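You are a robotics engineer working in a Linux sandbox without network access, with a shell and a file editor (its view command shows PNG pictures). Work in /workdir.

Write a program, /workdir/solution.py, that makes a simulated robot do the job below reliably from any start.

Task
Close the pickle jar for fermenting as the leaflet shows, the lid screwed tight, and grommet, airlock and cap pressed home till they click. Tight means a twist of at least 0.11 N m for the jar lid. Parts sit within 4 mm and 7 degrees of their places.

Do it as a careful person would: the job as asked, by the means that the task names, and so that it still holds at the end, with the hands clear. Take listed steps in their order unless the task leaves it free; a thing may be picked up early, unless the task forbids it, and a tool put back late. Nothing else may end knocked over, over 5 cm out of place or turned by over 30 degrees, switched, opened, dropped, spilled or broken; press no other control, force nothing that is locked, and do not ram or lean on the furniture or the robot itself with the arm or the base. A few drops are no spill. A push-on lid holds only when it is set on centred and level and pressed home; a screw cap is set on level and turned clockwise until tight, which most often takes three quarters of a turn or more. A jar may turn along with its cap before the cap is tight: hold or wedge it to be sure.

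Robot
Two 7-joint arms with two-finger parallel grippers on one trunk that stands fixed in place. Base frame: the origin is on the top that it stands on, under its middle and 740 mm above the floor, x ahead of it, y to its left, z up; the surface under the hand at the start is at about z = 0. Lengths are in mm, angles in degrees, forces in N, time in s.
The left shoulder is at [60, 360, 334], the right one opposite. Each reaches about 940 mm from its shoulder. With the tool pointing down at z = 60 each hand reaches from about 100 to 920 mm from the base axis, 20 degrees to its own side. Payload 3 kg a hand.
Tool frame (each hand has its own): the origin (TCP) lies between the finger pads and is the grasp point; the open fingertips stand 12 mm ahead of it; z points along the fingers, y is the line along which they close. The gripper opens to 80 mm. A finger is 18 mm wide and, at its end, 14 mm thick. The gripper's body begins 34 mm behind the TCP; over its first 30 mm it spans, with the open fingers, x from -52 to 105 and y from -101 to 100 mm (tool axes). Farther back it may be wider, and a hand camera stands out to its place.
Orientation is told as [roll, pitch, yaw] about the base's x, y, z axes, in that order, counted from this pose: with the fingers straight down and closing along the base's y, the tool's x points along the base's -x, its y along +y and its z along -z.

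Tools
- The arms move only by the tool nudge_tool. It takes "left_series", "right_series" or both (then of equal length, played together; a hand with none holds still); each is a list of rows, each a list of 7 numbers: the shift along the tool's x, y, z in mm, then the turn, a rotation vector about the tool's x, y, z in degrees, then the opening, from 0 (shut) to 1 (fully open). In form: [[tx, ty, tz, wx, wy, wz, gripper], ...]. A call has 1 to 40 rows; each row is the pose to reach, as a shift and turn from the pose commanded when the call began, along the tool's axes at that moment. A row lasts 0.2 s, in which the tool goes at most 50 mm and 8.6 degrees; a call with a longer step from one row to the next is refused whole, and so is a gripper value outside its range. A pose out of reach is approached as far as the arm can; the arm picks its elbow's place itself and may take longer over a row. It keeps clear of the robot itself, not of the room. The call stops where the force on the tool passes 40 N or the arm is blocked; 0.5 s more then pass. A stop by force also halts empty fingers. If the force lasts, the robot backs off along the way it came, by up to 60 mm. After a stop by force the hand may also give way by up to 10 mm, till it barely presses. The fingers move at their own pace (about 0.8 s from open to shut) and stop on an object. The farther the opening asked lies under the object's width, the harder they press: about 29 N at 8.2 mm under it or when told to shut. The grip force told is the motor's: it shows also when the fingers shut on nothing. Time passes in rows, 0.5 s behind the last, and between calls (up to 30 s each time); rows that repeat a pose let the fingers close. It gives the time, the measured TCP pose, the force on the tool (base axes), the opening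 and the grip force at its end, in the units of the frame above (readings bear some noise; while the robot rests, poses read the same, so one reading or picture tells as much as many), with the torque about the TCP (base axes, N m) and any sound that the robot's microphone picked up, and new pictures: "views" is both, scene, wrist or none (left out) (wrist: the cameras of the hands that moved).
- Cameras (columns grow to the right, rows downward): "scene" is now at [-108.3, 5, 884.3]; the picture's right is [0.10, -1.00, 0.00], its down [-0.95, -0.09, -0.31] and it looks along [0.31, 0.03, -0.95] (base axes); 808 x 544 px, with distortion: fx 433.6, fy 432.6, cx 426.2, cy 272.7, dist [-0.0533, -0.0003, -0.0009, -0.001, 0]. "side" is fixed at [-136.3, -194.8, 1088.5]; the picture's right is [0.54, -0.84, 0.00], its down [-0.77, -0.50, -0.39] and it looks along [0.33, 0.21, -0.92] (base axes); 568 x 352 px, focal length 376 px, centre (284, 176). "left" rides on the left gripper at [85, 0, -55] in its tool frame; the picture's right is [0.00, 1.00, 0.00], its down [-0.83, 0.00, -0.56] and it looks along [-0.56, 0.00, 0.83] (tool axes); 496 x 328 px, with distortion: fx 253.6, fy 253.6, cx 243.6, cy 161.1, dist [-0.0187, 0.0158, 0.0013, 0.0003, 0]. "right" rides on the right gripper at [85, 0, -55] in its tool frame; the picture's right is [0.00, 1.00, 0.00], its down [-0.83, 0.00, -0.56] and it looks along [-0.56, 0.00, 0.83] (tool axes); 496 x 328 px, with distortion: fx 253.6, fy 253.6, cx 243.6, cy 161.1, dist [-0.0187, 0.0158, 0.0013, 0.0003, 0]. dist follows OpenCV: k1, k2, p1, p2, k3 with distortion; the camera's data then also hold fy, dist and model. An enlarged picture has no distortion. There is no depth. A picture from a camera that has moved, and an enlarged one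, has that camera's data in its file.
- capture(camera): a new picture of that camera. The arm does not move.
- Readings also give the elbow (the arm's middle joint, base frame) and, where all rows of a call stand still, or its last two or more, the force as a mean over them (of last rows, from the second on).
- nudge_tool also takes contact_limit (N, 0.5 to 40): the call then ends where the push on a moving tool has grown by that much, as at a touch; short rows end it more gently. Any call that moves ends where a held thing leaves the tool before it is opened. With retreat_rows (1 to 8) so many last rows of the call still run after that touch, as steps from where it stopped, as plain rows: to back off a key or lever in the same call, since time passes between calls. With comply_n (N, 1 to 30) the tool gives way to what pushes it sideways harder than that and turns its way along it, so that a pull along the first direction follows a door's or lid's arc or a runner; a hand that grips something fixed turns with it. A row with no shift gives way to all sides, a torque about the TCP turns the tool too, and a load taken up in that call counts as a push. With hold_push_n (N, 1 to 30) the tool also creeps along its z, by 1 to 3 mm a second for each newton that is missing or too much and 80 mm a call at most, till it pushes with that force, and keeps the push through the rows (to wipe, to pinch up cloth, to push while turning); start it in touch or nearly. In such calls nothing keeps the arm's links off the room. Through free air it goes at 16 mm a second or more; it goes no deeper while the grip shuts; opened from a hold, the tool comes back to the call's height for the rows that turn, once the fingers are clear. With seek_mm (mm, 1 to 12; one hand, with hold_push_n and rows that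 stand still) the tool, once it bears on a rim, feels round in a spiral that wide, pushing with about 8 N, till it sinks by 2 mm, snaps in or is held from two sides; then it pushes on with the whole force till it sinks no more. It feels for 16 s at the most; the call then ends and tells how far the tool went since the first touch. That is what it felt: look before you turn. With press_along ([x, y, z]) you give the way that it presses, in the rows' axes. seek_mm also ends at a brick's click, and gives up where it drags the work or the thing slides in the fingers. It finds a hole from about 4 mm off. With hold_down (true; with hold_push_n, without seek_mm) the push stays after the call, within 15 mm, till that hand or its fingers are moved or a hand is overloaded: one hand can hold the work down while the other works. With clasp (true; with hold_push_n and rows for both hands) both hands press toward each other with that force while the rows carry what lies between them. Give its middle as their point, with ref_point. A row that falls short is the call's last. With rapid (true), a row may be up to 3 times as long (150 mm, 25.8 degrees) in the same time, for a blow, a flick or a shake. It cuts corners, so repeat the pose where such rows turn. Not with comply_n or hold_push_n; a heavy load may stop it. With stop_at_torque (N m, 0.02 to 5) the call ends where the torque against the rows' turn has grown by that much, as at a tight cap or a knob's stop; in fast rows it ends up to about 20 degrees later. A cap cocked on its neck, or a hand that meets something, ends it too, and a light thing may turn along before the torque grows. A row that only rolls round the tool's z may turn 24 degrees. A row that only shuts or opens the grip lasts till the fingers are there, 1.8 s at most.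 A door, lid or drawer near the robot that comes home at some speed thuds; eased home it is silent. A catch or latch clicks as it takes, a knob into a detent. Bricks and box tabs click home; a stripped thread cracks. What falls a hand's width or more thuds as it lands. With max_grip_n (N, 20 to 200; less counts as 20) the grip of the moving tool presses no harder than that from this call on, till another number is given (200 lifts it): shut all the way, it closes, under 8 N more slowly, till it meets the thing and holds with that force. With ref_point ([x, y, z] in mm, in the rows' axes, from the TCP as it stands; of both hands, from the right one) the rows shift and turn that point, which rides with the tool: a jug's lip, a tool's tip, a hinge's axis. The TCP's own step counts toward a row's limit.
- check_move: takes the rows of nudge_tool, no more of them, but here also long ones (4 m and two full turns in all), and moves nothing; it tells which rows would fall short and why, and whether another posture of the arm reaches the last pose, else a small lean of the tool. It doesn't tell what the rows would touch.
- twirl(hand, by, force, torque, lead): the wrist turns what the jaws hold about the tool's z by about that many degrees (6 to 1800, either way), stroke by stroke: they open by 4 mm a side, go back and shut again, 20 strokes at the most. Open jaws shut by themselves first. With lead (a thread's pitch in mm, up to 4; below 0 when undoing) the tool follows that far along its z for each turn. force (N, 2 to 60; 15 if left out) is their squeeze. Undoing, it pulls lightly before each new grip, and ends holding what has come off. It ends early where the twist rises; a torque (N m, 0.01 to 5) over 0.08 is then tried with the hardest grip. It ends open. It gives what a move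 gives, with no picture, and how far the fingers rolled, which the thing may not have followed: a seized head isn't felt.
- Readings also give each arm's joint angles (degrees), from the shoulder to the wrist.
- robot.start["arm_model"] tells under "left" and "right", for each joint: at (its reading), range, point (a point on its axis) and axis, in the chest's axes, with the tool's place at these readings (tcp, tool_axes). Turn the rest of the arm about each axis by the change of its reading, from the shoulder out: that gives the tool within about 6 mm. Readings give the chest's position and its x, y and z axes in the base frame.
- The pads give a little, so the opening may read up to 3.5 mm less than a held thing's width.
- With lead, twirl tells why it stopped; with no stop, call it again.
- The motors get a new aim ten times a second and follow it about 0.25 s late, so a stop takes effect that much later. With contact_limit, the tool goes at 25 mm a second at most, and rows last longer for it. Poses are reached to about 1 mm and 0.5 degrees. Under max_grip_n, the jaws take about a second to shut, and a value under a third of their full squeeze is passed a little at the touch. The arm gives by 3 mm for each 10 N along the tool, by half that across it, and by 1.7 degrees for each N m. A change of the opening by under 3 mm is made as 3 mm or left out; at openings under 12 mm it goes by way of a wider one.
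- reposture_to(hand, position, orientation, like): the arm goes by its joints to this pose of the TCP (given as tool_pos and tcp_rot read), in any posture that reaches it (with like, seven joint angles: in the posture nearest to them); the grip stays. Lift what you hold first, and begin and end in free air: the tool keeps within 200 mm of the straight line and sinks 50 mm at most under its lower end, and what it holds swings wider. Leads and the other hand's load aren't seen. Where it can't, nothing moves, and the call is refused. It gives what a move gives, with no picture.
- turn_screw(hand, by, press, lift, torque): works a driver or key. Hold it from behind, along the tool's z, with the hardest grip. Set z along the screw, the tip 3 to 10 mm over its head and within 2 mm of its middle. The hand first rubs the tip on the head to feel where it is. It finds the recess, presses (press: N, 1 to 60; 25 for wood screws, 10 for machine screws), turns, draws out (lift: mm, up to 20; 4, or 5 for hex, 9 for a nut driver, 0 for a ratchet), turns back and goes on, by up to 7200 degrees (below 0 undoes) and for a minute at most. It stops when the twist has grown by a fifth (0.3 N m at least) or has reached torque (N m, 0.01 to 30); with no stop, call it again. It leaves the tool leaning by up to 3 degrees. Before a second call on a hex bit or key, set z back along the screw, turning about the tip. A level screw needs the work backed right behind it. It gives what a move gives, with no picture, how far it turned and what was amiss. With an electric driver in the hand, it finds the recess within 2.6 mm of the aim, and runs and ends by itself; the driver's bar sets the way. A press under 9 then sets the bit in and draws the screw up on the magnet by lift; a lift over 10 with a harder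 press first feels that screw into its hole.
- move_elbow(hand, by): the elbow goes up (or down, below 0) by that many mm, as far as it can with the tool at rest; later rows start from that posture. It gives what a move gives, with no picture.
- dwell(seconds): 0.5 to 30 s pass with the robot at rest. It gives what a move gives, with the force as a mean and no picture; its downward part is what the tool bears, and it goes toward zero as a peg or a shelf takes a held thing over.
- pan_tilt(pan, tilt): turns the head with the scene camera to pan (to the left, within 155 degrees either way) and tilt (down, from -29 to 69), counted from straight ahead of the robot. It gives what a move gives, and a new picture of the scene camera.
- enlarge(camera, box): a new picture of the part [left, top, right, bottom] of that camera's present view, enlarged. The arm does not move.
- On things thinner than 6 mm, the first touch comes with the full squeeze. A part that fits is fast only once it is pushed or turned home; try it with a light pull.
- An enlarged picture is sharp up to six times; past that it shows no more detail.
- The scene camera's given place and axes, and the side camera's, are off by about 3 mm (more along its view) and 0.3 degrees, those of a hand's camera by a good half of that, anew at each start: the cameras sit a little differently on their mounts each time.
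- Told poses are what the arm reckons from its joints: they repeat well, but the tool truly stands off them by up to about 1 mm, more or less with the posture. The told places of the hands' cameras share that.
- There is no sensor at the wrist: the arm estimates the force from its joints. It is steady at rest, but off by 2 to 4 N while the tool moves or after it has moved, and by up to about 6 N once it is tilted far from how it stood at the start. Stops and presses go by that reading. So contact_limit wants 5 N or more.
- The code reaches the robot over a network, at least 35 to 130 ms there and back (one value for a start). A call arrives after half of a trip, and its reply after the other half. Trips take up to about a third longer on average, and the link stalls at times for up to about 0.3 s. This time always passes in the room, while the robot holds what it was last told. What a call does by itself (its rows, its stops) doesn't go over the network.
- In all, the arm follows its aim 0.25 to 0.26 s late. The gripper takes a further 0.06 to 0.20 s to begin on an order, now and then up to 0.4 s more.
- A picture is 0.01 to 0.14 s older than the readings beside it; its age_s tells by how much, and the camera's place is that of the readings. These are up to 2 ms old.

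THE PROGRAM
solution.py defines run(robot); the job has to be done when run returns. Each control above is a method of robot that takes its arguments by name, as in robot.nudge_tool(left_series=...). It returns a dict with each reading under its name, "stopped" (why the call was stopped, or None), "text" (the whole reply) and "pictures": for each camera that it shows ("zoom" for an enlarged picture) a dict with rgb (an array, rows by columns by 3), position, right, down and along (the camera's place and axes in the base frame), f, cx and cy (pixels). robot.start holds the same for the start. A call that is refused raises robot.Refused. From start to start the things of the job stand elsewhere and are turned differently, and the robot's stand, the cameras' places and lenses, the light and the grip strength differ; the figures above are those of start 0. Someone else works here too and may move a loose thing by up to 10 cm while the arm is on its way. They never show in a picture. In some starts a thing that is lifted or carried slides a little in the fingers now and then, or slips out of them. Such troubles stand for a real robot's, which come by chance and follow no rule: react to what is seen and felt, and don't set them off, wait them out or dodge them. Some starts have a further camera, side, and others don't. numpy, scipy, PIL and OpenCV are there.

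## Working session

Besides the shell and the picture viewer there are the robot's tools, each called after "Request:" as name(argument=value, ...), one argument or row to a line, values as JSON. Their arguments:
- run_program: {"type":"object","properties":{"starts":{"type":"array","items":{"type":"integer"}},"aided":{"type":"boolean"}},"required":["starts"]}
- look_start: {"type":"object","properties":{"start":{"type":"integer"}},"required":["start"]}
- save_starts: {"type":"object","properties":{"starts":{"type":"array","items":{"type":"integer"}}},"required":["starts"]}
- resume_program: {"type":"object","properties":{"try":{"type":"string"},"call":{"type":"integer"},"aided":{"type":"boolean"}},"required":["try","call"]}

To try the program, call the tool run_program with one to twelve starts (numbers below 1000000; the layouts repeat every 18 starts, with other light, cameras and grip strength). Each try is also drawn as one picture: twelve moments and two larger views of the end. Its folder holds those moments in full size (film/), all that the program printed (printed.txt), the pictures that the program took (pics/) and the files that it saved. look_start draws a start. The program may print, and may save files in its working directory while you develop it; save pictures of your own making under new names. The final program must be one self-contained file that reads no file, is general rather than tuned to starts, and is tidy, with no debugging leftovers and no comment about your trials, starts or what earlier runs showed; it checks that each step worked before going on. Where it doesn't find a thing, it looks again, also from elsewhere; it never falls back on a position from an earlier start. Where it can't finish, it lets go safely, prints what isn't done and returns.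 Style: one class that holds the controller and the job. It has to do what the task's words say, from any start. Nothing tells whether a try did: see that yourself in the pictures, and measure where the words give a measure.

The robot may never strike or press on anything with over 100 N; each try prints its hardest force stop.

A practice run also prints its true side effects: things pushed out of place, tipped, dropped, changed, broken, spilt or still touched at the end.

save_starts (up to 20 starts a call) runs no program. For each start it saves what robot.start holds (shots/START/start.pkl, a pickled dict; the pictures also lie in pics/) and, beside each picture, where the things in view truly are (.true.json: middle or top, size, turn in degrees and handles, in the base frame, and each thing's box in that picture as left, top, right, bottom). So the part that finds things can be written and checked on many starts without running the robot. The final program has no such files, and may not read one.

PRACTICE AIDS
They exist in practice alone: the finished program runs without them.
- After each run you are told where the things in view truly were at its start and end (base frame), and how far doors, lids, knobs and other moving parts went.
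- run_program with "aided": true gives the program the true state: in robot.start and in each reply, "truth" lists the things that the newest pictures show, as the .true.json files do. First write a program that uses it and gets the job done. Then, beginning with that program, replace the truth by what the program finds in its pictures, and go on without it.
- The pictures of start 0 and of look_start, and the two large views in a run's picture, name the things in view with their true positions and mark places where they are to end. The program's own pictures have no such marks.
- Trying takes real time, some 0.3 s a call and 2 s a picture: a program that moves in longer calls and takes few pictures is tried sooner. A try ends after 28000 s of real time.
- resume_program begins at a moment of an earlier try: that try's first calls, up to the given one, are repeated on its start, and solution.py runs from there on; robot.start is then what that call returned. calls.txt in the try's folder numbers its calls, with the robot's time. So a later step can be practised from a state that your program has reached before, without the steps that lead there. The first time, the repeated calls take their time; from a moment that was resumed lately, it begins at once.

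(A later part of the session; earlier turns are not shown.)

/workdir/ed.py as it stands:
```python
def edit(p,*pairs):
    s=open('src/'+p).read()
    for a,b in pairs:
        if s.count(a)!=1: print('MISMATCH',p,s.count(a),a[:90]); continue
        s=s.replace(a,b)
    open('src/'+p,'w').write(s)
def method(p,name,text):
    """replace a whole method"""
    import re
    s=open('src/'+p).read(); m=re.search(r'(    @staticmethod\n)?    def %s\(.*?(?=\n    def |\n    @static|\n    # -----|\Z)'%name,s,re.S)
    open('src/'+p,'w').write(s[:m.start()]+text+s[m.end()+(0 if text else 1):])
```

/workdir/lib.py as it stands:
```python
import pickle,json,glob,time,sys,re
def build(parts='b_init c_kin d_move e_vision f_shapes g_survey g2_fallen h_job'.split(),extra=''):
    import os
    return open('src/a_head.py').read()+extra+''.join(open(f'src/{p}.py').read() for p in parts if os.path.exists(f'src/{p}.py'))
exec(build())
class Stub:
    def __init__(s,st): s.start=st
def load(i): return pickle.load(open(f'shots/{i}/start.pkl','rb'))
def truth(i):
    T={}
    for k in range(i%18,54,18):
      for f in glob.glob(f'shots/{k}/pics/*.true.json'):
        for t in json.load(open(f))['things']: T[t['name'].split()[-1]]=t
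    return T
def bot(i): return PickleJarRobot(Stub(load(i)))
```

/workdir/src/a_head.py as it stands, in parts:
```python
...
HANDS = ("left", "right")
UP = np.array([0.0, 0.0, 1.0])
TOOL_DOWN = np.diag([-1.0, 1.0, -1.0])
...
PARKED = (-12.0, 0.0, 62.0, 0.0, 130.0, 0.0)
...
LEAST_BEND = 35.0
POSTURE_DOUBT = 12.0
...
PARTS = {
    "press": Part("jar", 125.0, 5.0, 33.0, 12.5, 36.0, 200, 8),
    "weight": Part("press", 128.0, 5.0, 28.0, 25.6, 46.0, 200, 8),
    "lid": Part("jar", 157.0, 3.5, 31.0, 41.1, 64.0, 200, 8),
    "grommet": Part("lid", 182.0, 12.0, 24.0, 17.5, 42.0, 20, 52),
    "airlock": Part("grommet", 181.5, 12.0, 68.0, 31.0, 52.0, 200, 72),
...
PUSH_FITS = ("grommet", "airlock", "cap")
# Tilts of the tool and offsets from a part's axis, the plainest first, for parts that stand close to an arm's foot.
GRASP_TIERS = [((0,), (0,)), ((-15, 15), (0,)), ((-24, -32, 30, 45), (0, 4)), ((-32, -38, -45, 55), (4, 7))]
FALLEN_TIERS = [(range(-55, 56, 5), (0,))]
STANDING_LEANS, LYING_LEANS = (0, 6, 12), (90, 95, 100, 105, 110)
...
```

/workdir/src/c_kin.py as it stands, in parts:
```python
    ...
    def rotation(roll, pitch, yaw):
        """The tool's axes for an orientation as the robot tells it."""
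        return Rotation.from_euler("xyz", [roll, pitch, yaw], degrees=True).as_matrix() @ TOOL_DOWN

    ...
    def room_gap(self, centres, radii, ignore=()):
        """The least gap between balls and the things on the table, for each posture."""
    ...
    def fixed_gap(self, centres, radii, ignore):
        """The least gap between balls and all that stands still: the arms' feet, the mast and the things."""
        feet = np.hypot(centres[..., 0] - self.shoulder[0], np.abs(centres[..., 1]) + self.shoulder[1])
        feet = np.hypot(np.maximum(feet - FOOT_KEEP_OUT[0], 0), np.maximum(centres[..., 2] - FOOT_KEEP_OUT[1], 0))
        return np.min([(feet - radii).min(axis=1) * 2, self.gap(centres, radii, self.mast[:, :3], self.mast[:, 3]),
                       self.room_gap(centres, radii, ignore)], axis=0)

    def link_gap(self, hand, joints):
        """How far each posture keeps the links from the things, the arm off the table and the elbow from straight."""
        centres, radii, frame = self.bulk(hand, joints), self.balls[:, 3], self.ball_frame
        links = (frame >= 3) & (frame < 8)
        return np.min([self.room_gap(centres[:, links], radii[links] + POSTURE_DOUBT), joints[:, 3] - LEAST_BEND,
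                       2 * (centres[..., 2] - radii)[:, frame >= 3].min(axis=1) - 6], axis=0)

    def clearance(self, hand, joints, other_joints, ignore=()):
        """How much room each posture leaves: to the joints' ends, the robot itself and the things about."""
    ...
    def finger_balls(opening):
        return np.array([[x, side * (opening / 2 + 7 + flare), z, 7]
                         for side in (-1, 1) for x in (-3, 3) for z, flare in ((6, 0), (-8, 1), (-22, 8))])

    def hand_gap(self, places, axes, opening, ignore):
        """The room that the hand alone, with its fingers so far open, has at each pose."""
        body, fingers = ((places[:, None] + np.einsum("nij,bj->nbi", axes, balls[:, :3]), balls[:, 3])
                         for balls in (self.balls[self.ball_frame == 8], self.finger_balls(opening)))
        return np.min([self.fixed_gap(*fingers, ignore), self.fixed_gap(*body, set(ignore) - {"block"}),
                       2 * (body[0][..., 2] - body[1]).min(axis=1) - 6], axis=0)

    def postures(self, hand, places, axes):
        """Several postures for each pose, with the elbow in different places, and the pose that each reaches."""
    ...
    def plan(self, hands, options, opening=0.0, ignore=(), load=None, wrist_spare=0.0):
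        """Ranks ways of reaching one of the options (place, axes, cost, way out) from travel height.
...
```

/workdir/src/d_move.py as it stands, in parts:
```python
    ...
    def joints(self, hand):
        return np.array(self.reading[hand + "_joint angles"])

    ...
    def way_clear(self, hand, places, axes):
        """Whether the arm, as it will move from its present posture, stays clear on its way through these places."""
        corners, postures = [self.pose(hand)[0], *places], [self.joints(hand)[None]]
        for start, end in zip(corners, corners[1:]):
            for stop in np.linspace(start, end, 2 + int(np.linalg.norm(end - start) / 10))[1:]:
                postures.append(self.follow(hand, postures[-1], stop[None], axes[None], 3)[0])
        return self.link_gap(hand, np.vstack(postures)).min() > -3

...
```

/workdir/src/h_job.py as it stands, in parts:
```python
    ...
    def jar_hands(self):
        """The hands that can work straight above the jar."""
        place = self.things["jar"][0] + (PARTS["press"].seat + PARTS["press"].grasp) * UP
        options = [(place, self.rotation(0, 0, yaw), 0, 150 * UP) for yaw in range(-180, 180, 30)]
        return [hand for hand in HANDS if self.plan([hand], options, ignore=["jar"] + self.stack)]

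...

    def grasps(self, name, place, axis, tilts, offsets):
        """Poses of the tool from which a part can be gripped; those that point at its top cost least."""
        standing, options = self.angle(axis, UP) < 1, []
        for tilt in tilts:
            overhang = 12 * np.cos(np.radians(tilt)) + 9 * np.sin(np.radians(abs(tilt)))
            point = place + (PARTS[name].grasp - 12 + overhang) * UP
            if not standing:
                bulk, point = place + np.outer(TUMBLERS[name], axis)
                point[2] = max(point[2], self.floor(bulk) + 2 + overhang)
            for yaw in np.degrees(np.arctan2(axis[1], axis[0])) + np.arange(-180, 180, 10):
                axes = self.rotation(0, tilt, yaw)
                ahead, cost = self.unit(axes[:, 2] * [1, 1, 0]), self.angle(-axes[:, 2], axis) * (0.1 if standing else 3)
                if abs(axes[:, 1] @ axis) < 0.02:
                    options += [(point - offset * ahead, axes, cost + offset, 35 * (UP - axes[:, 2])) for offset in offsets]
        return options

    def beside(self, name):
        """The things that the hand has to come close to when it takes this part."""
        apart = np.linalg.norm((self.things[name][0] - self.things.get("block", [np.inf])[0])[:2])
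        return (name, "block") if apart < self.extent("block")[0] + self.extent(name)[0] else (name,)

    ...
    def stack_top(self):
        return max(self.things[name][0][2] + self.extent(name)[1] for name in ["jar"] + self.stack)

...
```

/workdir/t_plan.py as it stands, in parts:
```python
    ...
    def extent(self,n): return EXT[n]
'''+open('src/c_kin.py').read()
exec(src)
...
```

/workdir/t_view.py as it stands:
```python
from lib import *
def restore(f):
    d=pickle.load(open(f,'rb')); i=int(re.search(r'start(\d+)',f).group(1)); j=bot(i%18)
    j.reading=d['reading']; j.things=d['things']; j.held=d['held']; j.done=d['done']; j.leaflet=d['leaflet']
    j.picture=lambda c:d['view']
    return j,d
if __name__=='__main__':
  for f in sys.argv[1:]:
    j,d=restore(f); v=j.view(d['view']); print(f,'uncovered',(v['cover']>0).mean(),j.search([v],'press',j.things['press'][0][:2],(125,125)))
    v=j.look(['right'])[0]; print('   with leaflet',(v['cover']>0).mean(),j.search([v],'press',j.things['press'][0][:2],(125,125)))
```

```bash
cd /workdir && cat > p1.py <<'E'
from ed import *
edit('src/h_job.py',('''        place = self.things["jar"][0] + (PARTS["press"].seat + PARTS["press"].grasp) * UP
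        options = [(place, self.rotation(0, 0, yaw), 0, 150 * UP) for yaw in range(-180, 180, 30)]''','''        place = self.things["jar"][0] + (self.stack_top() - 12) * UP
        options = [(place, self.rotation(0, 0, yaw), 0, 100 * UP) for yaw in range(-180, 180, 30)]'''))
E
python3 p1.py; cat > t_reach.py <<'E'
from lib import *
from t_view import restore
def st(f):
    j,d=restore(f); j.stack=list(d['done']); return j,d
def best(j,name,verbose=False):
    handy=j.jar_hands()
    for least in (5,0):
        for k,tier in enumerate(GRASP_TIERS):
            for hands in (handy,[h for h in HANDS if h not in handy]):
                P=[p for p in j.plan(hands,j.grasps(name,*j.things[name],*tier),PARTS[name].opening,j.beside(name),(name,*j.things[name])) if p['room']>least]
                if P: return handy,least,k,P[0]['hand'],round(P[0]['room']),P[0]['park'],len(P)
    return handy,None
if __name__=='__main__':
    j,d=st(sys.argv[1]); print({k:v[0].round() for k,v in j.things.items()},j.leaflet,j.stack); print(best(j,sys.argv[2]))
E
python3 t_reach.py runs/021_start56/view116.pkl bell; grep -l "" runs/019_*/log.txt | head -0; for s in 020_start40 019_start22; do grep -A6 "== pick_up bell" runs/$s/log.txt | grep plan | head -2; done; python3 - <<'E'
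from lib import *
for i in range(18):
    T=truth(i); print(i,{k:T[k]['centre'][:2] for k in ('jar','bell','cap','leaflet') if k in T})
E
```

```text
{'jar': array([172.,  60.,   0.]), 'cap': array([  -5., -170.,    0.]), 'bell': array([165., 322.,   0.]), 'block': array([ 357., -122.,    0.]), 'press': array([172.,  61., 125.]), 'weight': array([172.,  61., 128.]), 'lid': array([172.,  60., 157.]), 'grommet': array([172.,  60., 182.]), 'airlock': array([172.,  60., 182.])} (np.float64(432.0), np.float64(318.0), 80) ['press', 'weight', 'lid', 'grommet', 'airlock']
([], None)
   plan ('left', 'park', 20.0, 'room', 1, [92.1, -36.3, 0.5, 145.2, 2.8, 126.0, 2.8])
   plan ('left', 'park', 20.0, 'room', 27, [-63.3, 28.9, 126.2, 124.5, -23.8, 74.9, -86.8])
0 {'jar': [163.0, -6.0], 'bell': [226.0, 256.0], 'cap': [-1.0, -196.0], 'leaflet': [443.0, 295.0]}
1 {'jar': [165.0, 52.0], 'bell': [162.0, 293.0], 'cap': [57.0, -234.0], 'leaflet': [421.0, 316.0]}
2 {'jar': [173.0, 55.0], 'bell': [166.0, 321.0], 'cap': [-5.0, -168.0], 'leaflet': [432.0, 312.0]}
3 {'jar': [140.0, 48.0], 'bell': [256.0, 333.0], 'cap': [58.0, -163.0], 'leaflet': [424.0, 283.0]}
4 {'jar': [190.0, -10.0], 'bell': [44.0, 239.0], 'cap': [152.0, -273.0], 'leaflet': [514.0, 272.0]}
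5 {'jar': [114.0, -169.0], 'bell': [176.0, -425.0], 'cap': [213.0, 127.0]}
6 {'jar': [196.0, 41.0], 'bell': [292.0, 226.0], 'cap': [101.0, -222.0], 'leaflet': [491.0, 338.0]}
7 {'jar': [229.0, 28.0], 'bell': [138.0, 247.0], 'cap': [-10.0, -231.0], 'leaflet': [422.0, 408.0]}
8 {'jar': [404.0, 225.0], 'bell': [452.0, -109.0], 'cap': [342.0, 568.0], 'leaflet': [158.0, -10.0]}
9 {'jar': [195.0, 5.0], 'bell': [197.0, 256.0], 'cap': [182.0, -356.0], 'leaflet': [458.0, 284.0]}
10 {'jar': [148.0, -10.0], 'bell': [213.0, 316.0], 'cap': [223.0, -166.0], 'leaflet': [468.0, 224.0]}
11 {'jar': [139.0, 13.0], 'bell': [286.0, 302.0], 'cap': [115.0, -172.0], 'leaflet': [521.0, 239.0]}
12 {'jar': [178.0, 8.0], 'bell': [182.0, 270.0], 'cap': [148.0, -215.0], 'leaflet': [445.0, 269.0]}
13 {'jar': [193.0, 16.0], 'bell': [254.0, 242.0], 'cap': [230.0, -331.0], 'leaflet': [487.0, 284.0]}
14 {'jar': [162.0, 33.0], 'bell': [237.0, 248.0], 'cap': [95.0, -209.0], 'leaflet': [399.0, 167.0]}
15 {'jar': [150.0, -20.0], 'bell': [186.0, 188.0], 'cap': [33.0, -178.0], 'leaflet': [421.0, 373.0]}
16 {'jar': [157.0, 11.0], 'bell': [250.0, 321.0], 'cap': [202.0, -308.0], 'leaflet': [402.0, 399.0]}
17 {'jar': [178.0, 1.0], 'bell': [259.0, 284.0], 'cap': [114.0, -189.0], 'leaflet': [504.0, 241.0]}Traceback (most recent call last):
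  File "/workdir/p1.py", line 2, in <module>
    edit('src/h_job.py',('''        place = self.things["jar"][0] + (PARTS["press"].seat + PARTS["press"].grasp) * UP
    ~~~~^^^^^^^^^^^^^^^^^^^^^^^^^^^^^^^^^^^^^^^^^^^^^^^^^^^^^^^^^^^^^^^^^^^^^^^^^^^^^^^^^^^^^^^^^^^^^^^^^^^^^^^^^^^^^
            options = [(place, self.rotation(0, 0, yaw), 0, 150 * UP) for yaw in range(-180, 180, 30)]''','''        place = self.things["jar"][0] + (self.stack_top() - 12) * UP
            ^^^^^^^^^^^^^^^^^^^^^^^^^^^^^^^^^^^^^^^^^^^^^^^^^^^^^^^^^^^^^^^^^^^^^^^^^^^^^^^^^^^^^^^^^^^^^^^^^^^^^^^^^^^^^^^^^^^^^^^^^^^^^^^^^^^^^^^^^^^^^^^^^^^^^^^^^^^^^^^^^^^^^
            options = [(place, self.rotation(0, 0, yaw), 0, 100 * UP) for yaw in range(-180, 180, 30)]'''))
            ^^^^^^^^^^^^^^^^^^^^^^^^^^^^^^^^^^^^^^^^^^^^^^^^^^^^^^^^^^^^^^^^^^^^^^^^^^^^^^^^^^^^^^^^^^^^^^^
  File "/workdir/ed.py", line 2, in edit
    s=open('src/'+p).read()
      ~~~~^^^^^^^^^^
FileNotFoundError: [Errno 2] No such file or directory: 'src/src/h_job.py'
```

```bash
cd /workdir && cat ed.py && sed -i "s#'src/h_job.py'#'h_job.py'#" p1.py && python3 p1.py && python3 t_reach.py runs/021_start56/view116.pkl bell; cat > t_r2.py <<'E'
from t_reach import *
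j,d=st('runs/021_start56/view116.pkl'); name='bell'
for k,tier in enumerate(GRASP_TIERS):
    O=j.grasps(name,*j.things[name],*tier); pl,ax,c,w=(np.array(x) for x in zip(*O))
    sp=j.hand_gap(pl,ax,42,j.beside(name)); print(k,len(O),'spare>0',(sp>0).sum(),sp.max().round(1))
    for hand in HANDS:
        if not (sp>0).any(): continue
        J,ix=j.postures(hand,pl[sp>0],ax[sp>0])
        if not len(J): print('  ',hand,'no postures'); continue
        for h in (20,110):
            cl=j.clearance(hand,J,np.array([-h,*PARKED]),j.beside(name)); lg=j.link_gap(hand,J)
            print('  ',hand,h,len(J),'clear max',cl.max().round(1),(cl>0).sum(),'link max',lg.max().round(1))
        for load in (None,(name,*j.things[name])):
            P=j.plan([hand],O,42,j.beside(name),load); print('    plans',len(P),[round(p['room']) for p in P[:3]])
E
python3 t_r2.py
```

```text
def edit(p,*pairs):
    s=open('src/'+p).read()
    for a,b in pairs:
        if s.count(a)!=1: print('MISMATCH',p,s.count(a),a[:90]); continue
        s=s.replace(a,b)
    open('src/'+p,'w').write(s)
def method(p,name,text):
    """replace a whole method"""
    import re
    s=open('src/'+p).read(); m=re.search(r'(    @staticmethod\n)?    def %s\(.*?(?=\n    def |\n    @static|\n    # -----|\Z)'%name,s,re.S)
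    open('src/'+p,'w').write(s[:m.start()]+text+s[m.end()+(0 if text else 1):])
{'jar': array([172.,  60.,   0.]), 'cap': array([  -5., -170.,    0.]), 'bell': array([165., 322.,   0.]), 'block': array([ 357., -122.,    0.]), 'press': array([172.,  61., 125.]), 'weight': array([172.,  61., 128.]), 'lid': array([172.,  60., 157.]), 'grommet': array([172.,  60., 182.]), 'airlock': array([172.,  60., 182.])} (np.float64(432.0), np.float64(318.0), 80) ['press', 'weight', 'lid', 'grommet', 'airlock']
(['left', 'right'], None)
0 36 spare>0 0 -46.4
1 72 spare>0 0 -26.0
2 288 spare>0 0 -14.0
3 288 spare>0 3 6.5
   left 20 14 clear max -23.6 0 link max -23.6
   left 110 14 clear max -23.6 0 link max -23.6
    plans 0 []
    plans 0 []
   right 20 21 clear max -0.3 0 link max -0.3
   right 110 21 clear max -0.3 0 link max -0.3
    plans 0 []
    plans 0 []
```

```bash
cd /workdir; for d in runs/01[5-9]_* runs/020_*; do s=${d##*start}; if [ $((s%18)) = 2 ] || [ $((s%18)) = 1 ] || [ $((s%18)) = 4 ]; then echo $d $((s%18)); grep -A8 "== pick_up bell" $d/log.txt 2>/dev/null| grep -E -A3 plan | head -4 | cut -c1-150; fi; done
```

```text
runs/016_start1 1
runs/016_start2 2
runs/016_start4 4
runs/018_start1 1
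runs/018_start2 2
runs/018_start4 4
runs/019_start19 1
   plan ('right', 'park', 110.0, 'room', 7, [20.1, 20.6, 59.3, 98.6, 14.8, 61.8, -79.8])
 479.1 nudge r [181.8, 278.6, 399.9] [0.3, -31.9, 149.9] F [0.3, 2.3, 0.6] Mz 0.36 w 42.0 0.1 {'max_grip_n': 200} 
 481.9 nudge r [182.0, 280.4, 110.9] [-0.2, -32.2, 150.2] F [-0.3, 2.0, -0.1] Mz 0.43 w 42.0 0.0  
   FIT088 bell [162.7, 292.3, 0.0] moved [0.2, 2.3, 0.0] lean 0.0 q 0.56 err [0.7, -0.7, -0.5] tilt 0
runs/019_start20 2
   plan ('right', 'park', 80.0, 'room', 7, [0.9, 9.7, 68.4, 108.3, 30.7, 71.5, -101.8])
 438.4 nudge r [194.4, 202.7, 400.2] [-0.3, -38.0, 160.1] F [-0.6, -0.2, -0.9] Mz 0.0 w 41.6 0.0 {'max_grip_n': 200} 
 441.4 nudge r [193.2, 311.7, 107.6] [0.0, -38.1, 160.1] F [0.1, -1.2, 1.8] Mz 0.04 w 41.6 0.0  
   FIT079 bell [167.1, 321.1, 0.0] moved [-0.4, -1.4, 0.0] lean 0.0 q 0.56 err [1.1, 0.1, -0.5] tilt 0
runs/019_start22 4
   plan ('left', 'park', 20.0, 'room', 1, [92.1, -36.3, 0.5, 145.2, 2.8, 126.0, 2.8])
 401.2 nudge l [43.0, 209.7, 399.9] [-0.4, 54.9, -90.4] F [-0.7, -3.1, -0.5] Mz -0.03 w 41.1 0.1 {'max_grip_n': 200} 
 404.1 nudge l [43.2, 210.2, 100.4] [0.6, 55.1, -89.6] F [-0.4, -1.6, 0.9] Mz 0.26 w 41.1 0.1  
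   FIT073 bell [43.7, 239.2, 0.0] moved [1.2, -3.3, 0.0] lean 0.0 q 0.62 err [-0.3, 0.2, -0.5] tilt 0
runs/020_start40 4
```

```bash
cd /workdir && cat > t_r3.py <<'E'
from t_reach import *
j,d=st('runs/021_start56/view116.pkl'); name='bell'
for pos in ([165,322.5,0],[167,321,0]):
  j.things[name]=(np.array(pos,float),UP)
  O=j.grasps(name,*j.things[name],range(-60,61,5),(0,4,7)); pl,ax,c,w=(np.array(x) for x in zip(*O))
  sp=j.hand_gap(pl,ax,42,j.beside(name)); ok=np.flatnonzero(sp>0); print(len(O),len(ok))
  for hand in HANDS:
    J,ix=j.postures(hand,pl[ok],ax[ok]); cl=j.clearance(hand,J,np.array([-110,*PARKED]),j.beside(name)); lg=j.link_gap(hand,J)
    tot=np.minimum(cl,sp[ok][ix])
    for i in np.argsort(-tot)[:6]:
        a=ax[ok][ix[i]]; print(hand,Rotation.from_matrix(a@TOOL_DOWN).as_euler('xyz',degrees=True).round(),'spare %.1f clear %.1f link %.1f'%(sp[ok][ix[i]],cl[i],lg[i]),J[i].round())
E
python3 t_r3.py; grep -n "passed its limit\|force on the tool" runs/019_start31/log.txt | cut -c1-260 | grep -v "as much as" | head -3
```

```text
2700 6
left [  0. -45. 160.] spare 0.7 clear -23.6 link -23.6 [ -19.    8.   34.  173.   -9.   45. -174.]
left [  0. -45. 160.] spare 0.7 clear -23.6 link -23.6 [  58.    8.  -34.  173.    9.   45. -186.]
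left [  0. -45. 160.] spare 0.7 clear -23.6 link -23.6 [  20.    7.   -0.  174.   -0.   45. -180.]
left [  0. -45. 160.] spare 0.7 clear -23.6 link -23.6 [ -91.  -15.  122.  173.   24.   48. -197.]
left [  0. -45. 160.] spare 0.7 clear -23.6 link -23.6 [ 135.  -13. -125.  173.  -21.   47. -165.]
left [  0. -45. 160.] spare 0.7 clear -23.6 link -23.6 [ -95.  -14.  125.  173.   21.   47. -195.]
right [  0. -40. 160.] spare 0.8 clear -5.0 link -5.0 [ 29.  71.  54.  93. -17.  40. -87.]
right [  0. -40. 160.] spare 0.8 clear -5.0 link -5.0 [  53.   53.   25.   92.   31.   43. -115.]
right [  0. -40. 160.] spare 0.8 clear -5.0 link -5.0 [ 100.   57.  -35.   88.   80.   70. -132.]
right [  0. -40. 160.] spare 0.8 clear -5.0 link -5.0 [  72.   50.    2.   90.   52.   52. -125.]
right [  0. -40. 160.] spare 0.8 clear -5.0 link -5.0 [  39.   61.   42.   93.    6.   39. -101.]
right [  0. -40. 160.] spare 0.8 clear -5.0 link -5.0 [  88.   52.  -18.   89.   68.   61. -130.]
2700 13
left [  0. -45. 150.] spare 1.9 clear -20.6 link -20.6 [  94.   16.  -58.  172.   20.   47. -198.]
left [  0. -45. 150.] spare 1.9 clear -20.6 link -20.6 [ -92.  -13.  126.  173.   16.   46. -195.]
left [  0. -45. 150.] spare 1.9 clear -20.6 link -20.6 [  26.    7.   -2.  173.   -5.   45. -180.]
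left [  0. -45. 150.] spare 1.9 clear -20.6 link -20.6 [ -89.  -14.  124.  172.   17.   47. -196.]
left [  0. -45. 150.] spare 1.9 clear -20.6 link -20.6 [ -12.    8.   32.  173.  -14.   46. -174.]
left [  0. -45. 150.] spare 1.9 clear -20.6 link -20.6 [  65.    9.  -36.  173.    5.   45. -187.]
right [  0. -35. 160.] spare 0.0 clear 0.0 link 9.2 [  56.   51.   22.   93.   28.   42. -111.]
right [  0. -35. 160.] spare 0.0 clear 0.0 link 9.2 [ 28.  71.  55.  93. -26.  41. -80.]
right [  0. -35. 160.] spare 0.0 clear 0.0 link 9.2 [ 41.  58.  40.  94.   3.  38. -97.]
right [  0. -35. 160.] spare 0.0 clear 0.0 link 9.2 [ 31.  67.  52.  94. -19.  40. -84.]
right [  0. -35. 160.] spare 0.0 clear -0.6 link 9.2 [  74.   49.    0.   91.   49.   49. -122.]
right [  0. -40. 150.] spare 2.3 clear -2.7 link -2.7 [  69.   47.    6.   96.   56.   43. -122.]
```

```bash
cd /workdir && cat > t_r4.py <<'E'
from t_reach import *
j,d=st('runs/021_start56/view116.pkl'); name='bell'
j.things[name]=(np.array([165,322.5,0],float),UP)
def parts(places,axes,opening,ignore):
    body, fingers = ((places[:, None] + np.einsum("nij,bj->nbi", axes, balls[:, :3]), balls[:, 3]) for balls in (j.balls[j.ball_frame == 8], j.finger_balls(opening)))
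    return np.c_[j.fixed_gap(*fingers, ignore), j.fixed_gap(*body, ignore), j.room_gap(*body,ignore), 2 * (body[0][..., 2] - body[1]).min(axis=1) - 6]
for tilt in (-45,-40,-38,-35,-32,30,35,40,45,50,55,60,65,70):
  for off in (4,7,10):
    O=j.grasps(name,*j.things[name],(tilt,),(off,)); pl,ax,c,w=(np.array(x) for x in zip(*O))
    P=parts(pl,ax,42,j.beside(name)); i=P.min(1).argmax(); print(tilt,off,'yaw',-180+10*i,P[i].round(1),end=' | ')
  print()
E
python3 t_r4.py
```

```text
-45 4 yaw 160 [ 0.7 12.4 40.9 15.1] | -45 7 yaw 160 [ 6.5 18.4 37.9 15.1] | -45 10 yaw 160 [12.4 24.4 35.  15.1] | 
-40 4 yaw 160 [ 1.1  0.8 41.4 34.1] | -40 7 yaw 160 [ 7.   6.8 38.4 34.1] | -40 10 yaw 160 [12.8 12.8 35.5 34.1] | 
-38 4 yaw 160 [ 1.3 -3.9 41.9 41.7] | -38 7 yaw 160 [ 7.1  2.1 38.9 41.7] | -38 10 yaw 160 [13.   8.1 36.  41.7] | 
-35 4 yaw 160 [  1.6 -10.8  42.8  53.1] | -35 7 yaw 160 [ 7.4 -4.8 39.9 53.1] | -35 10 yaw 160 [13.3  1.2 36.9 53.1] | 
-32 4 yaw -180 [-14.  -14.   44.1  64.5] | -32 7 yaw 160 [  7.8 -11.7  41.2  64.5] | -32 10 yaw 160 [13.6 -5.7 38.2 64.5] | 
30 4 yaw -60 [-14.  -26.   73.8 111.7] | 30 7 yaw -60 [-14.  -26.   71.9 111.7] | 30 10 yaw -60 [-14.  -26.   69.9 111.7] | 
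35 4 yaw -60 [-14.  -26.   69.  100.6] | 35 7 yaw -60 [-14.  -26.   67.1 100.6] | 35 10 yaw -60 [-14.  -26.   65.1 100.6] | 
40 4 yaw -60 [-14.  -26.   64.3  89.2] | 40 7 yaw -60 [-14.  -26.   62.4  89.2] | 40 10 yaw -70 [-14.  -26.   62.2  89.2] | 
45 4 yaw -70 [-14.  -26.   61.4  77.4] | 45 7 yaw -70 [-14.  -23.8  59.9  77.4] | 45 10 yaw -70 [-14.  -20.2  58.4  77.4] | 
50 4 yaw -60 [-14.  -15.9  55.4  65.3] | 50 7 yaw -70 [-14.  -14.   56.3  65.3] | 50 10 yaw -70 [-14.  -14.   54.8  65.3] | 
55 4 yaw -20 [  0.2 -12.1  70.5  53. ] | 55 7 yaw -20 [ 6.  -6.1 67.5 53. ] | 55 10 yaw -20 [11.9 -0.1 64.6 53. ] | 
60 4 yaw -20 [ 0.1  7.  65.2 40.6] | 60 7 yaw -20 [ 5.9 13.  62.3 40.6] | 60 10 yaw -20 [11.7 19.  59.3 40.6] | 
65 4 yaw -20 [ 0.1 26.2 60.4 28.3] | 65 7 yaw -20 [ 5.9 32.2 57.5 28.3] | 65 10 yaw -20 [11.7 38.2 54.5 28.3] | 
70 4 yaw -20 [ 0.1 45.1 56.1 16.1] | 70 7 yaw -20 [ 6.  51.1 53.2 16.1] | 70 10 yaw -20 [11.8 50.2 50.2 16.1] | 
```

```bash
cd /workdir && cat > p2.py <<'E'
from ed import *
edit('c_kin.py',('''        return np.min([self.room_gap(centres[:, links], radii[links] + POSTURE_DOUBT), joints[:, 3] - LEAST_BEND,
''','''        gap = self.room_gap(centres[:, links], radii[links])
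        return np.min([np.maximum(gap - POSTURE_DOUBT, (gap - 5) / 3), joints[:, 3] - LEAST_BEND,
'''))
edit('d_move.py',('np.vstack(postures)).min() > -3','np.vstack(postures)).min() > -0.5'))
edit('a_head.py',('''# Tilts of the tool and offsets from a part's axis, the plainest first, for parts that stand close to an arm's foot.
GRASP_TIERS = [((0,), (0,)), ((-15, 15), (0,)), ((-24, -32, 30, 45), (0, 4)), ((-32, -38, -45, 55), (4, 7))]
FALLEN_TIERS = [(range(-55, 56, 5), (0,))]''','''# Tilts of the tool, offsets from a part's axis and steps of yaw, from the plainest to those for the tightest corners.
GRASP_TIERS = [((0,), (0,), 10), ((-15, 15), (0,), 10), ((-24, -32, 30, 45), (0, 4), 10),
               ((-32, -35, -38, -41, -45, 55, 62), (4, 7), 5)]
FALLEN_TIERS = [(range(-55, 56, 5), (0,), 10)]'''))
edit('h_job.py',('def grasps(self, name, place, axis, tilts, offsets):','def grasps(self, name, place, axis, tilts, offsets, step):'),
('np.arange(-180, 180, 10):\n                axes = self.rotation(0, tilt, yaw)','np.arange(-180, 180, step):\n                axes = self.rotation(0, tilt, yaw)'))
E
python3 p2.py; time python3 t_reach.py runs/021_start56/view116.pkl bell; cat t_table.py | head -40
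```

```text
{'jar': array([172.,  60.,   0.]), 'cap': array([  -5., -170.,    0.]), 'bell': array([165., 322.,   0.]), 'block': array([ 357., -122.,    0.]), 'press': array([172.,  61., 125.]), 'weight': array([172.,  61., 128.]), 'lid': array([172.,  60., 157.]), 'grommet': array([172.,  60., 182.]), 'airlock': array([172.,  60., 182.])} (np.float64(432.0), np.float64(318.0), 80) ['press', 'weight', 'lid', 'grommet', 'airlock']
(['left', 'right'], 0, 3, 'right', 2, 20.0, 78)
from t_view import *
from t_show import sheet
ims=[]
for D in sorted(glob.glob('runs/019_start*'))+sorted(glob.glob('runs/020_start*')):
    fs=sorted(glob.glob(D+'/view*.pkl'))[:4]; acc=0; wt=1e-3
    for f in fs:
        j,d=restore(f); v=j.view(d['view']); g=j.ground((300,0),(560,900),8)
        s=j.in_sight(v,g)[...,None]*(3 if 'hand' in v else .3); acc=acc+s*j.sample(v['rgb'],j.project(v,g)[0]); wt=wt+s
    im=np.ascontiguousarray((acc/wt).astype(np.uint8)[::-1,::-1])
    for x in (0,650): im[int((860-x)/8),::3]=(255,0,255)
    cv2.putText(im,D[-2:]+'/%d'%(int(D[-2:])%18),(3,12),0,.45,(255,0,0),1); ims.append(im)
sheet(ims,6)
real	0m4.625s
user	0m4.376s
sys	0m0.398s
```

```bash
cd /workdir && for s in 52 55 60 54; do echo "## $s"; awk '/== pick_up airlock/{f++} f>=2' runs/021_start$s/log.txt | grep -E "FIT|plan|!!|SLANT|== insert" | cut -c1-170 | head -16; done; cat t_show.py
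```

```text
## 52
   plan ('left', 'park', 20.0, 'room', 20, [40.1, 33.3, 4.4, 60.1, 7.5, 125.6, 15.6])
   FIT102 airlock [378.8, -7.4, 17.1] moved [0.0, 0.1, 0.0] lean 90.4 q 0.41 err [-0.1, 0.3, 0.8] tilt 90
   FIT103 airlock [379.1, -7.5, 17.1] moved [0.3, -0.2, 0.0] lean 90.4 q 0.35 err [0.1, 0.2, 0.8] tilt 90
   FIT104 airlock [378.7, -7.5, 43.0] moved [0.2, -0.1, -0.3] lean 90.4 q 0.32 err [0.7, 0.1, 0.8] tilt 90
== insert airlock
   plan ('left', 'park', 20.0, 'room', 35, [104.7, -53.0, -45.0, 152.8, 17.1, 60.7, -87.0])
   FIT105 airlock [155.5, 15.6, 255.6] moved [-0.5, -0.3, 0.3] lean 0.2 q 0.36 err [0.6, -0.3, 0.6] tilt 0
   FIT106 lid [156.0, 16.0, 157.0] moved [0.0, 0.0, 0.0] lean 0.0 q 0.00 err [3.0, 1.0, 0.0] tilt 0
!! insert RuntimeError('the lid does not stand where it was seen')
!! mount RuntimeError('the lid does not stand where it was seen')
   plan ('left', 'park', 20.0, 'room', 29, [18.2, 38.0, 66.6, 69.7, -0.8, 99.0, 81.1])
   plan ('left', 'park', 20.0, 'room', 73, [-105.2, 49.0, 143.0, 131.7, -0.2, 112.6, 53.7])
   plan ('left', 'park', 20.0, 'room', 56, [-70.8, 10.1, 86.9, 95.2, 0.4, 116.7, 19.0])
== insert airlock
   plan ('left', 'park', 20.0, 'room', 57, [74.7, -2.0, -0.1, 111.8, -0.4, 120.3, -180.4])
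   FIT115 airlock [156.2, 16.8, 255.5] moved [-0.0, 0.0, -0.1] lean 0.2 q 0.20 err [0.1, -0.1, 0.5] tilt 1
## 55
   plan ('left', 'park', 110.0, 'room', 31, [12.3, 25.8, 37.3, 79.0, 7.9, 113.0, 37.6])
   FIT098 airlock [338.5, -24.6, 16.1] moved [-0.2, -0.5, 0.0] lean 89.3 q 0.38 err [0.1, 0.0, 0.6] tilt 90
   FIT099 airlock [339.3, -24.7, 16.1] moved [0.8, -0.2, 0.0] lean 89.3 q 0.36 err [0.9, -0.1, 0.6] tilt 90
   FIT100 airlock [339.0, -23.9, 42.4] moved [0.3, -0.1, -0.2] lean 89.0 q 0.28 err [0.6, -0.5, 0.1] tilt 90
== insert airlock
   plan ('left', 'park', 110.0, 'room', 29, [73.1, -45.0, -23.4, 153.7, 33.8, 75.3, -104.1])
   FIT101 airlock [163.0, 55.9, 254.6] moved [-0.7, -0.4, 0.0] lean 0.7 q 0.29 err [-0.5, 0.1, 0.6] tilt 1
   FIT102 lid [164.0, 56.0, 157.0] moved [0.0, 0.0, 0.0] lean 0.0 q 0.00 err [-1.0, 1.0, 0.0] tilt 0
!! insert RuntimeError('the lid does not stand where it was seen')
!! mount RuntimeError('the lid does not stand where it was seen')
   plan ('left', 'park', 110.0, 'room', 29, [18.1, 38.0, 66.5, 69.6, -0.9, 99.1, 81.0])
   plan ('left', 'park', 110.0, 'room', 73, [-105.4, 48.7, 142.8, 131.5, -0.4, 112.6, 53.3])
   plan ('left', 'park', 110.0, 'room', 55, [-69.3, 10.4, 85.4, 94.9, 0.2, 116.8, 19.1])
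== insert airlock
   plan ('left', 'park', 110.0, 'room', 74, [36.0, -11.8, 34.1, 120.0, 0.3, 117.9, -188.4])
   FIT111 airlock [163.8, 55.0, 254.9] moved [0.1, -0.4, -0.2] lean 0.2 q 0.17 err [-0.2, 0.1, -0.1] tilt 2
## 60
   plan ('left', 'park', 20.0, 'room', 19, [50.0, 34.2, 2.7, 58.3, 4.1, 127.2, 8.8])
   FIT103 airlock [416.5, -36.3, 17.4] moved [0.2, 0.5, 0.0] lean 90.6 q 0.41 err [0.3, 0.5, 0.9] tilt 90
   FIT104 airlock [416.2, -36.4, 17.4] moved [-0.3, -0.1, 0.0] lean 90.6 q 0.36 err [0.0, 0.5, 0.9] tilt 90
   FIT105 airlock [415.5, -36.0, 42.2] moved [-0.3, 0.3, -1.1] lean 90.2 q 0.22 err [1.3, 0.9, 0.0] tilt 90
== insert airlock
   plan ('left', 'park', 20.0, 'room', 50, [99.4, -50.6, -47.3, 149.2, 16.9, 67.3, -92.5])
   FIT106 airlock [200.2, 36.0, 255.2] moved [-0.6, -0.4, 0.0] lean 0.1 q 0.27 err [0.2, -0.1, 0.2] tilt 1
   FIT107 lid [200.0, 36.0, 157.0] moved [0.0, 0.0, 0.0] lean 0.0 q 0.00 err [1.0, -3.0, 0.0] tilt 0
!! insert RuntimeError('the lid does not stand where it was seen')
!! mount RuntimeError('the lid does not stand where it was seen')
   plan ('left', 'park', 20.0, 'room', 29, [18.2, 38.1, 66.5, 70.0, -0.9, 98.6, 81.0])
   plan ('left', 'park', 20.0, 'room', 78, [63.4, -43.4, -30.5, 132.1, 3.1, 112.4, 45.5])
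   plan ('left', 'park', 20.0, 'room', 56, [-70.4, 10.5, 86.7, 95.6, 0.2, 116.2, 19.3])
== insert airlock
   plan ('left', 'park', 20.0, 'room', 31, [68.6, -43.9, -21.3, 154.9, 39.1, 65.5, -99.2])
   FIT115 airlock [200.0, 35.5, 254.4] moved [-0.3, -0.3, 0.2] lean 0.1 q 0.28 err [0.1, -0.4, 0.4] tilt 1
## 54
   plan ('left', 'park', 20.0, 'room', 7, [25.1, 37.0, 32.2, 62.5, 4.8, 130.4, 31.3])
   FIT124 airlock [321.3, -20.6, 17.0] moved [1.1, -0.9, 0.0] lean 90.3 q 0.45 err [0.8, -1.1, 0.7] tilt 90
   FIT125 airlock [320.2, -19.9, 17.0] moved [-1.1, 0.6, 0.0] lean 90.3 q 0.43 err [-0.3, -0.4, 0.7] tilt 90
   FIT126 airlock [321.1, -20.8, 42.3] moved [-0.4, 0.2, -0.6] lean 89.8 q 0.33 err [0.7, -0.1, 0.4] tilt 90
== insert airlock
   plan ('left', 'park', 20.0, 'room', 46, [108.6, -49.5, -43.8, 148.5, 8.0, 61.1, -79.6])
   FIT127 airlock [163.8, -0.3, 255.0] moved [-0.6, -0.3, 0.4] lean 0.6 q 0.32 err [0.1, 0.8, 1.0] tilt 1
   FIT128 lid [159.3, -1.2, 157.0] moved [-4.7, -1.2, 0.0] lean 0.0 q 0.59 err [0.3, -0.2, 0.0] tilt 0
   SLANT 39 lean 0
   FIT129 grommet [158.9, -1.5, 182.0] moved [-0.4, -0.3, 0.0] lean 0.0 q 0.64 err [-0.1, -0.5, -0.5] tilt 0
   SLANT 39 lean 0
   FIT130 grommet [158.8, -1.6, 182.0] moved [-0.1, -0.1, 0.0] lean 0.0 q 0.62 err [-0.2, -0.6, -0.5] tilt 0
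   FIT131 airlock [158.6, -1.9, 213.9] moved [-0.4, -0.2, -0.0] lean 0.2 q 0.31 err [-0.3, 0.2, 0.9] tilt 1
   SLANT 39 lean 0
   FIT132 airlock [158.9, -2.0, 181.1] moved [0.2, -0.4, -0.4] lean 0.0 q 0.44 err [-0.1, 0.0, 0.1] tilt 0
   plan ('right', 'park', 110.0, 'room', 36, [67.7, 21.9, -2.5, 78.8, 1.0, 79.4, -54.8])
# usage: t_show.py cols width files... ; draws fit overlays or plain views to v/a.png
from lib import *
from PIL import Image
j=bot(0)
def draw(f,W):
    d=pickle.load(open(f,'rb'))
    if 'view' in d: im=d['view']['rgb'].copy(); k=W/im.shape[1]; im=cv2.resize(im,None,fx=k,fy=k,interpolation=cv2.INTER_AREA)
    else:
        p=d['picture']; k=W/max(p['rgb'].shape[:2]); im=cv2.resize(p['rgb'],None,fx=k,fy=k,interpolation=cv2.INTER_CUBIC)
        pts,_=j.outline(d['name'],*d['out'][:2],p,d['others'])
        for u,v in j.project(p,pts)[0]*k: cv2.circle(im,(int(u),int(v)),1,(255,0,255),-1)
    cv2.putText(im,f.split('/')[-2][4:]+' '+f.split('/')[-1][:-4],(3,12),0,.45,(255,0,0),1); return im
def sheet(ims,cols):
    H=max(i.shape[0] for i in ims); W=max(i.shape[1] for i in ims); S=np.zeros((H*-(-len(ims)//cols),W*cols,3),np.uint8)
    for n,i in enumerate(ims): S[n//cols*H:n//cols*H+i.shape[0],n%cols*W:n%cols*W+i.shape[1]]=i
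    Image.fromarray(S).save('v/a.png')
if __name__=='__main__': sheet([draw(f,int(sys.argv[2])) for f in sys.argv[3:]],int(sys.argv[1]))
```

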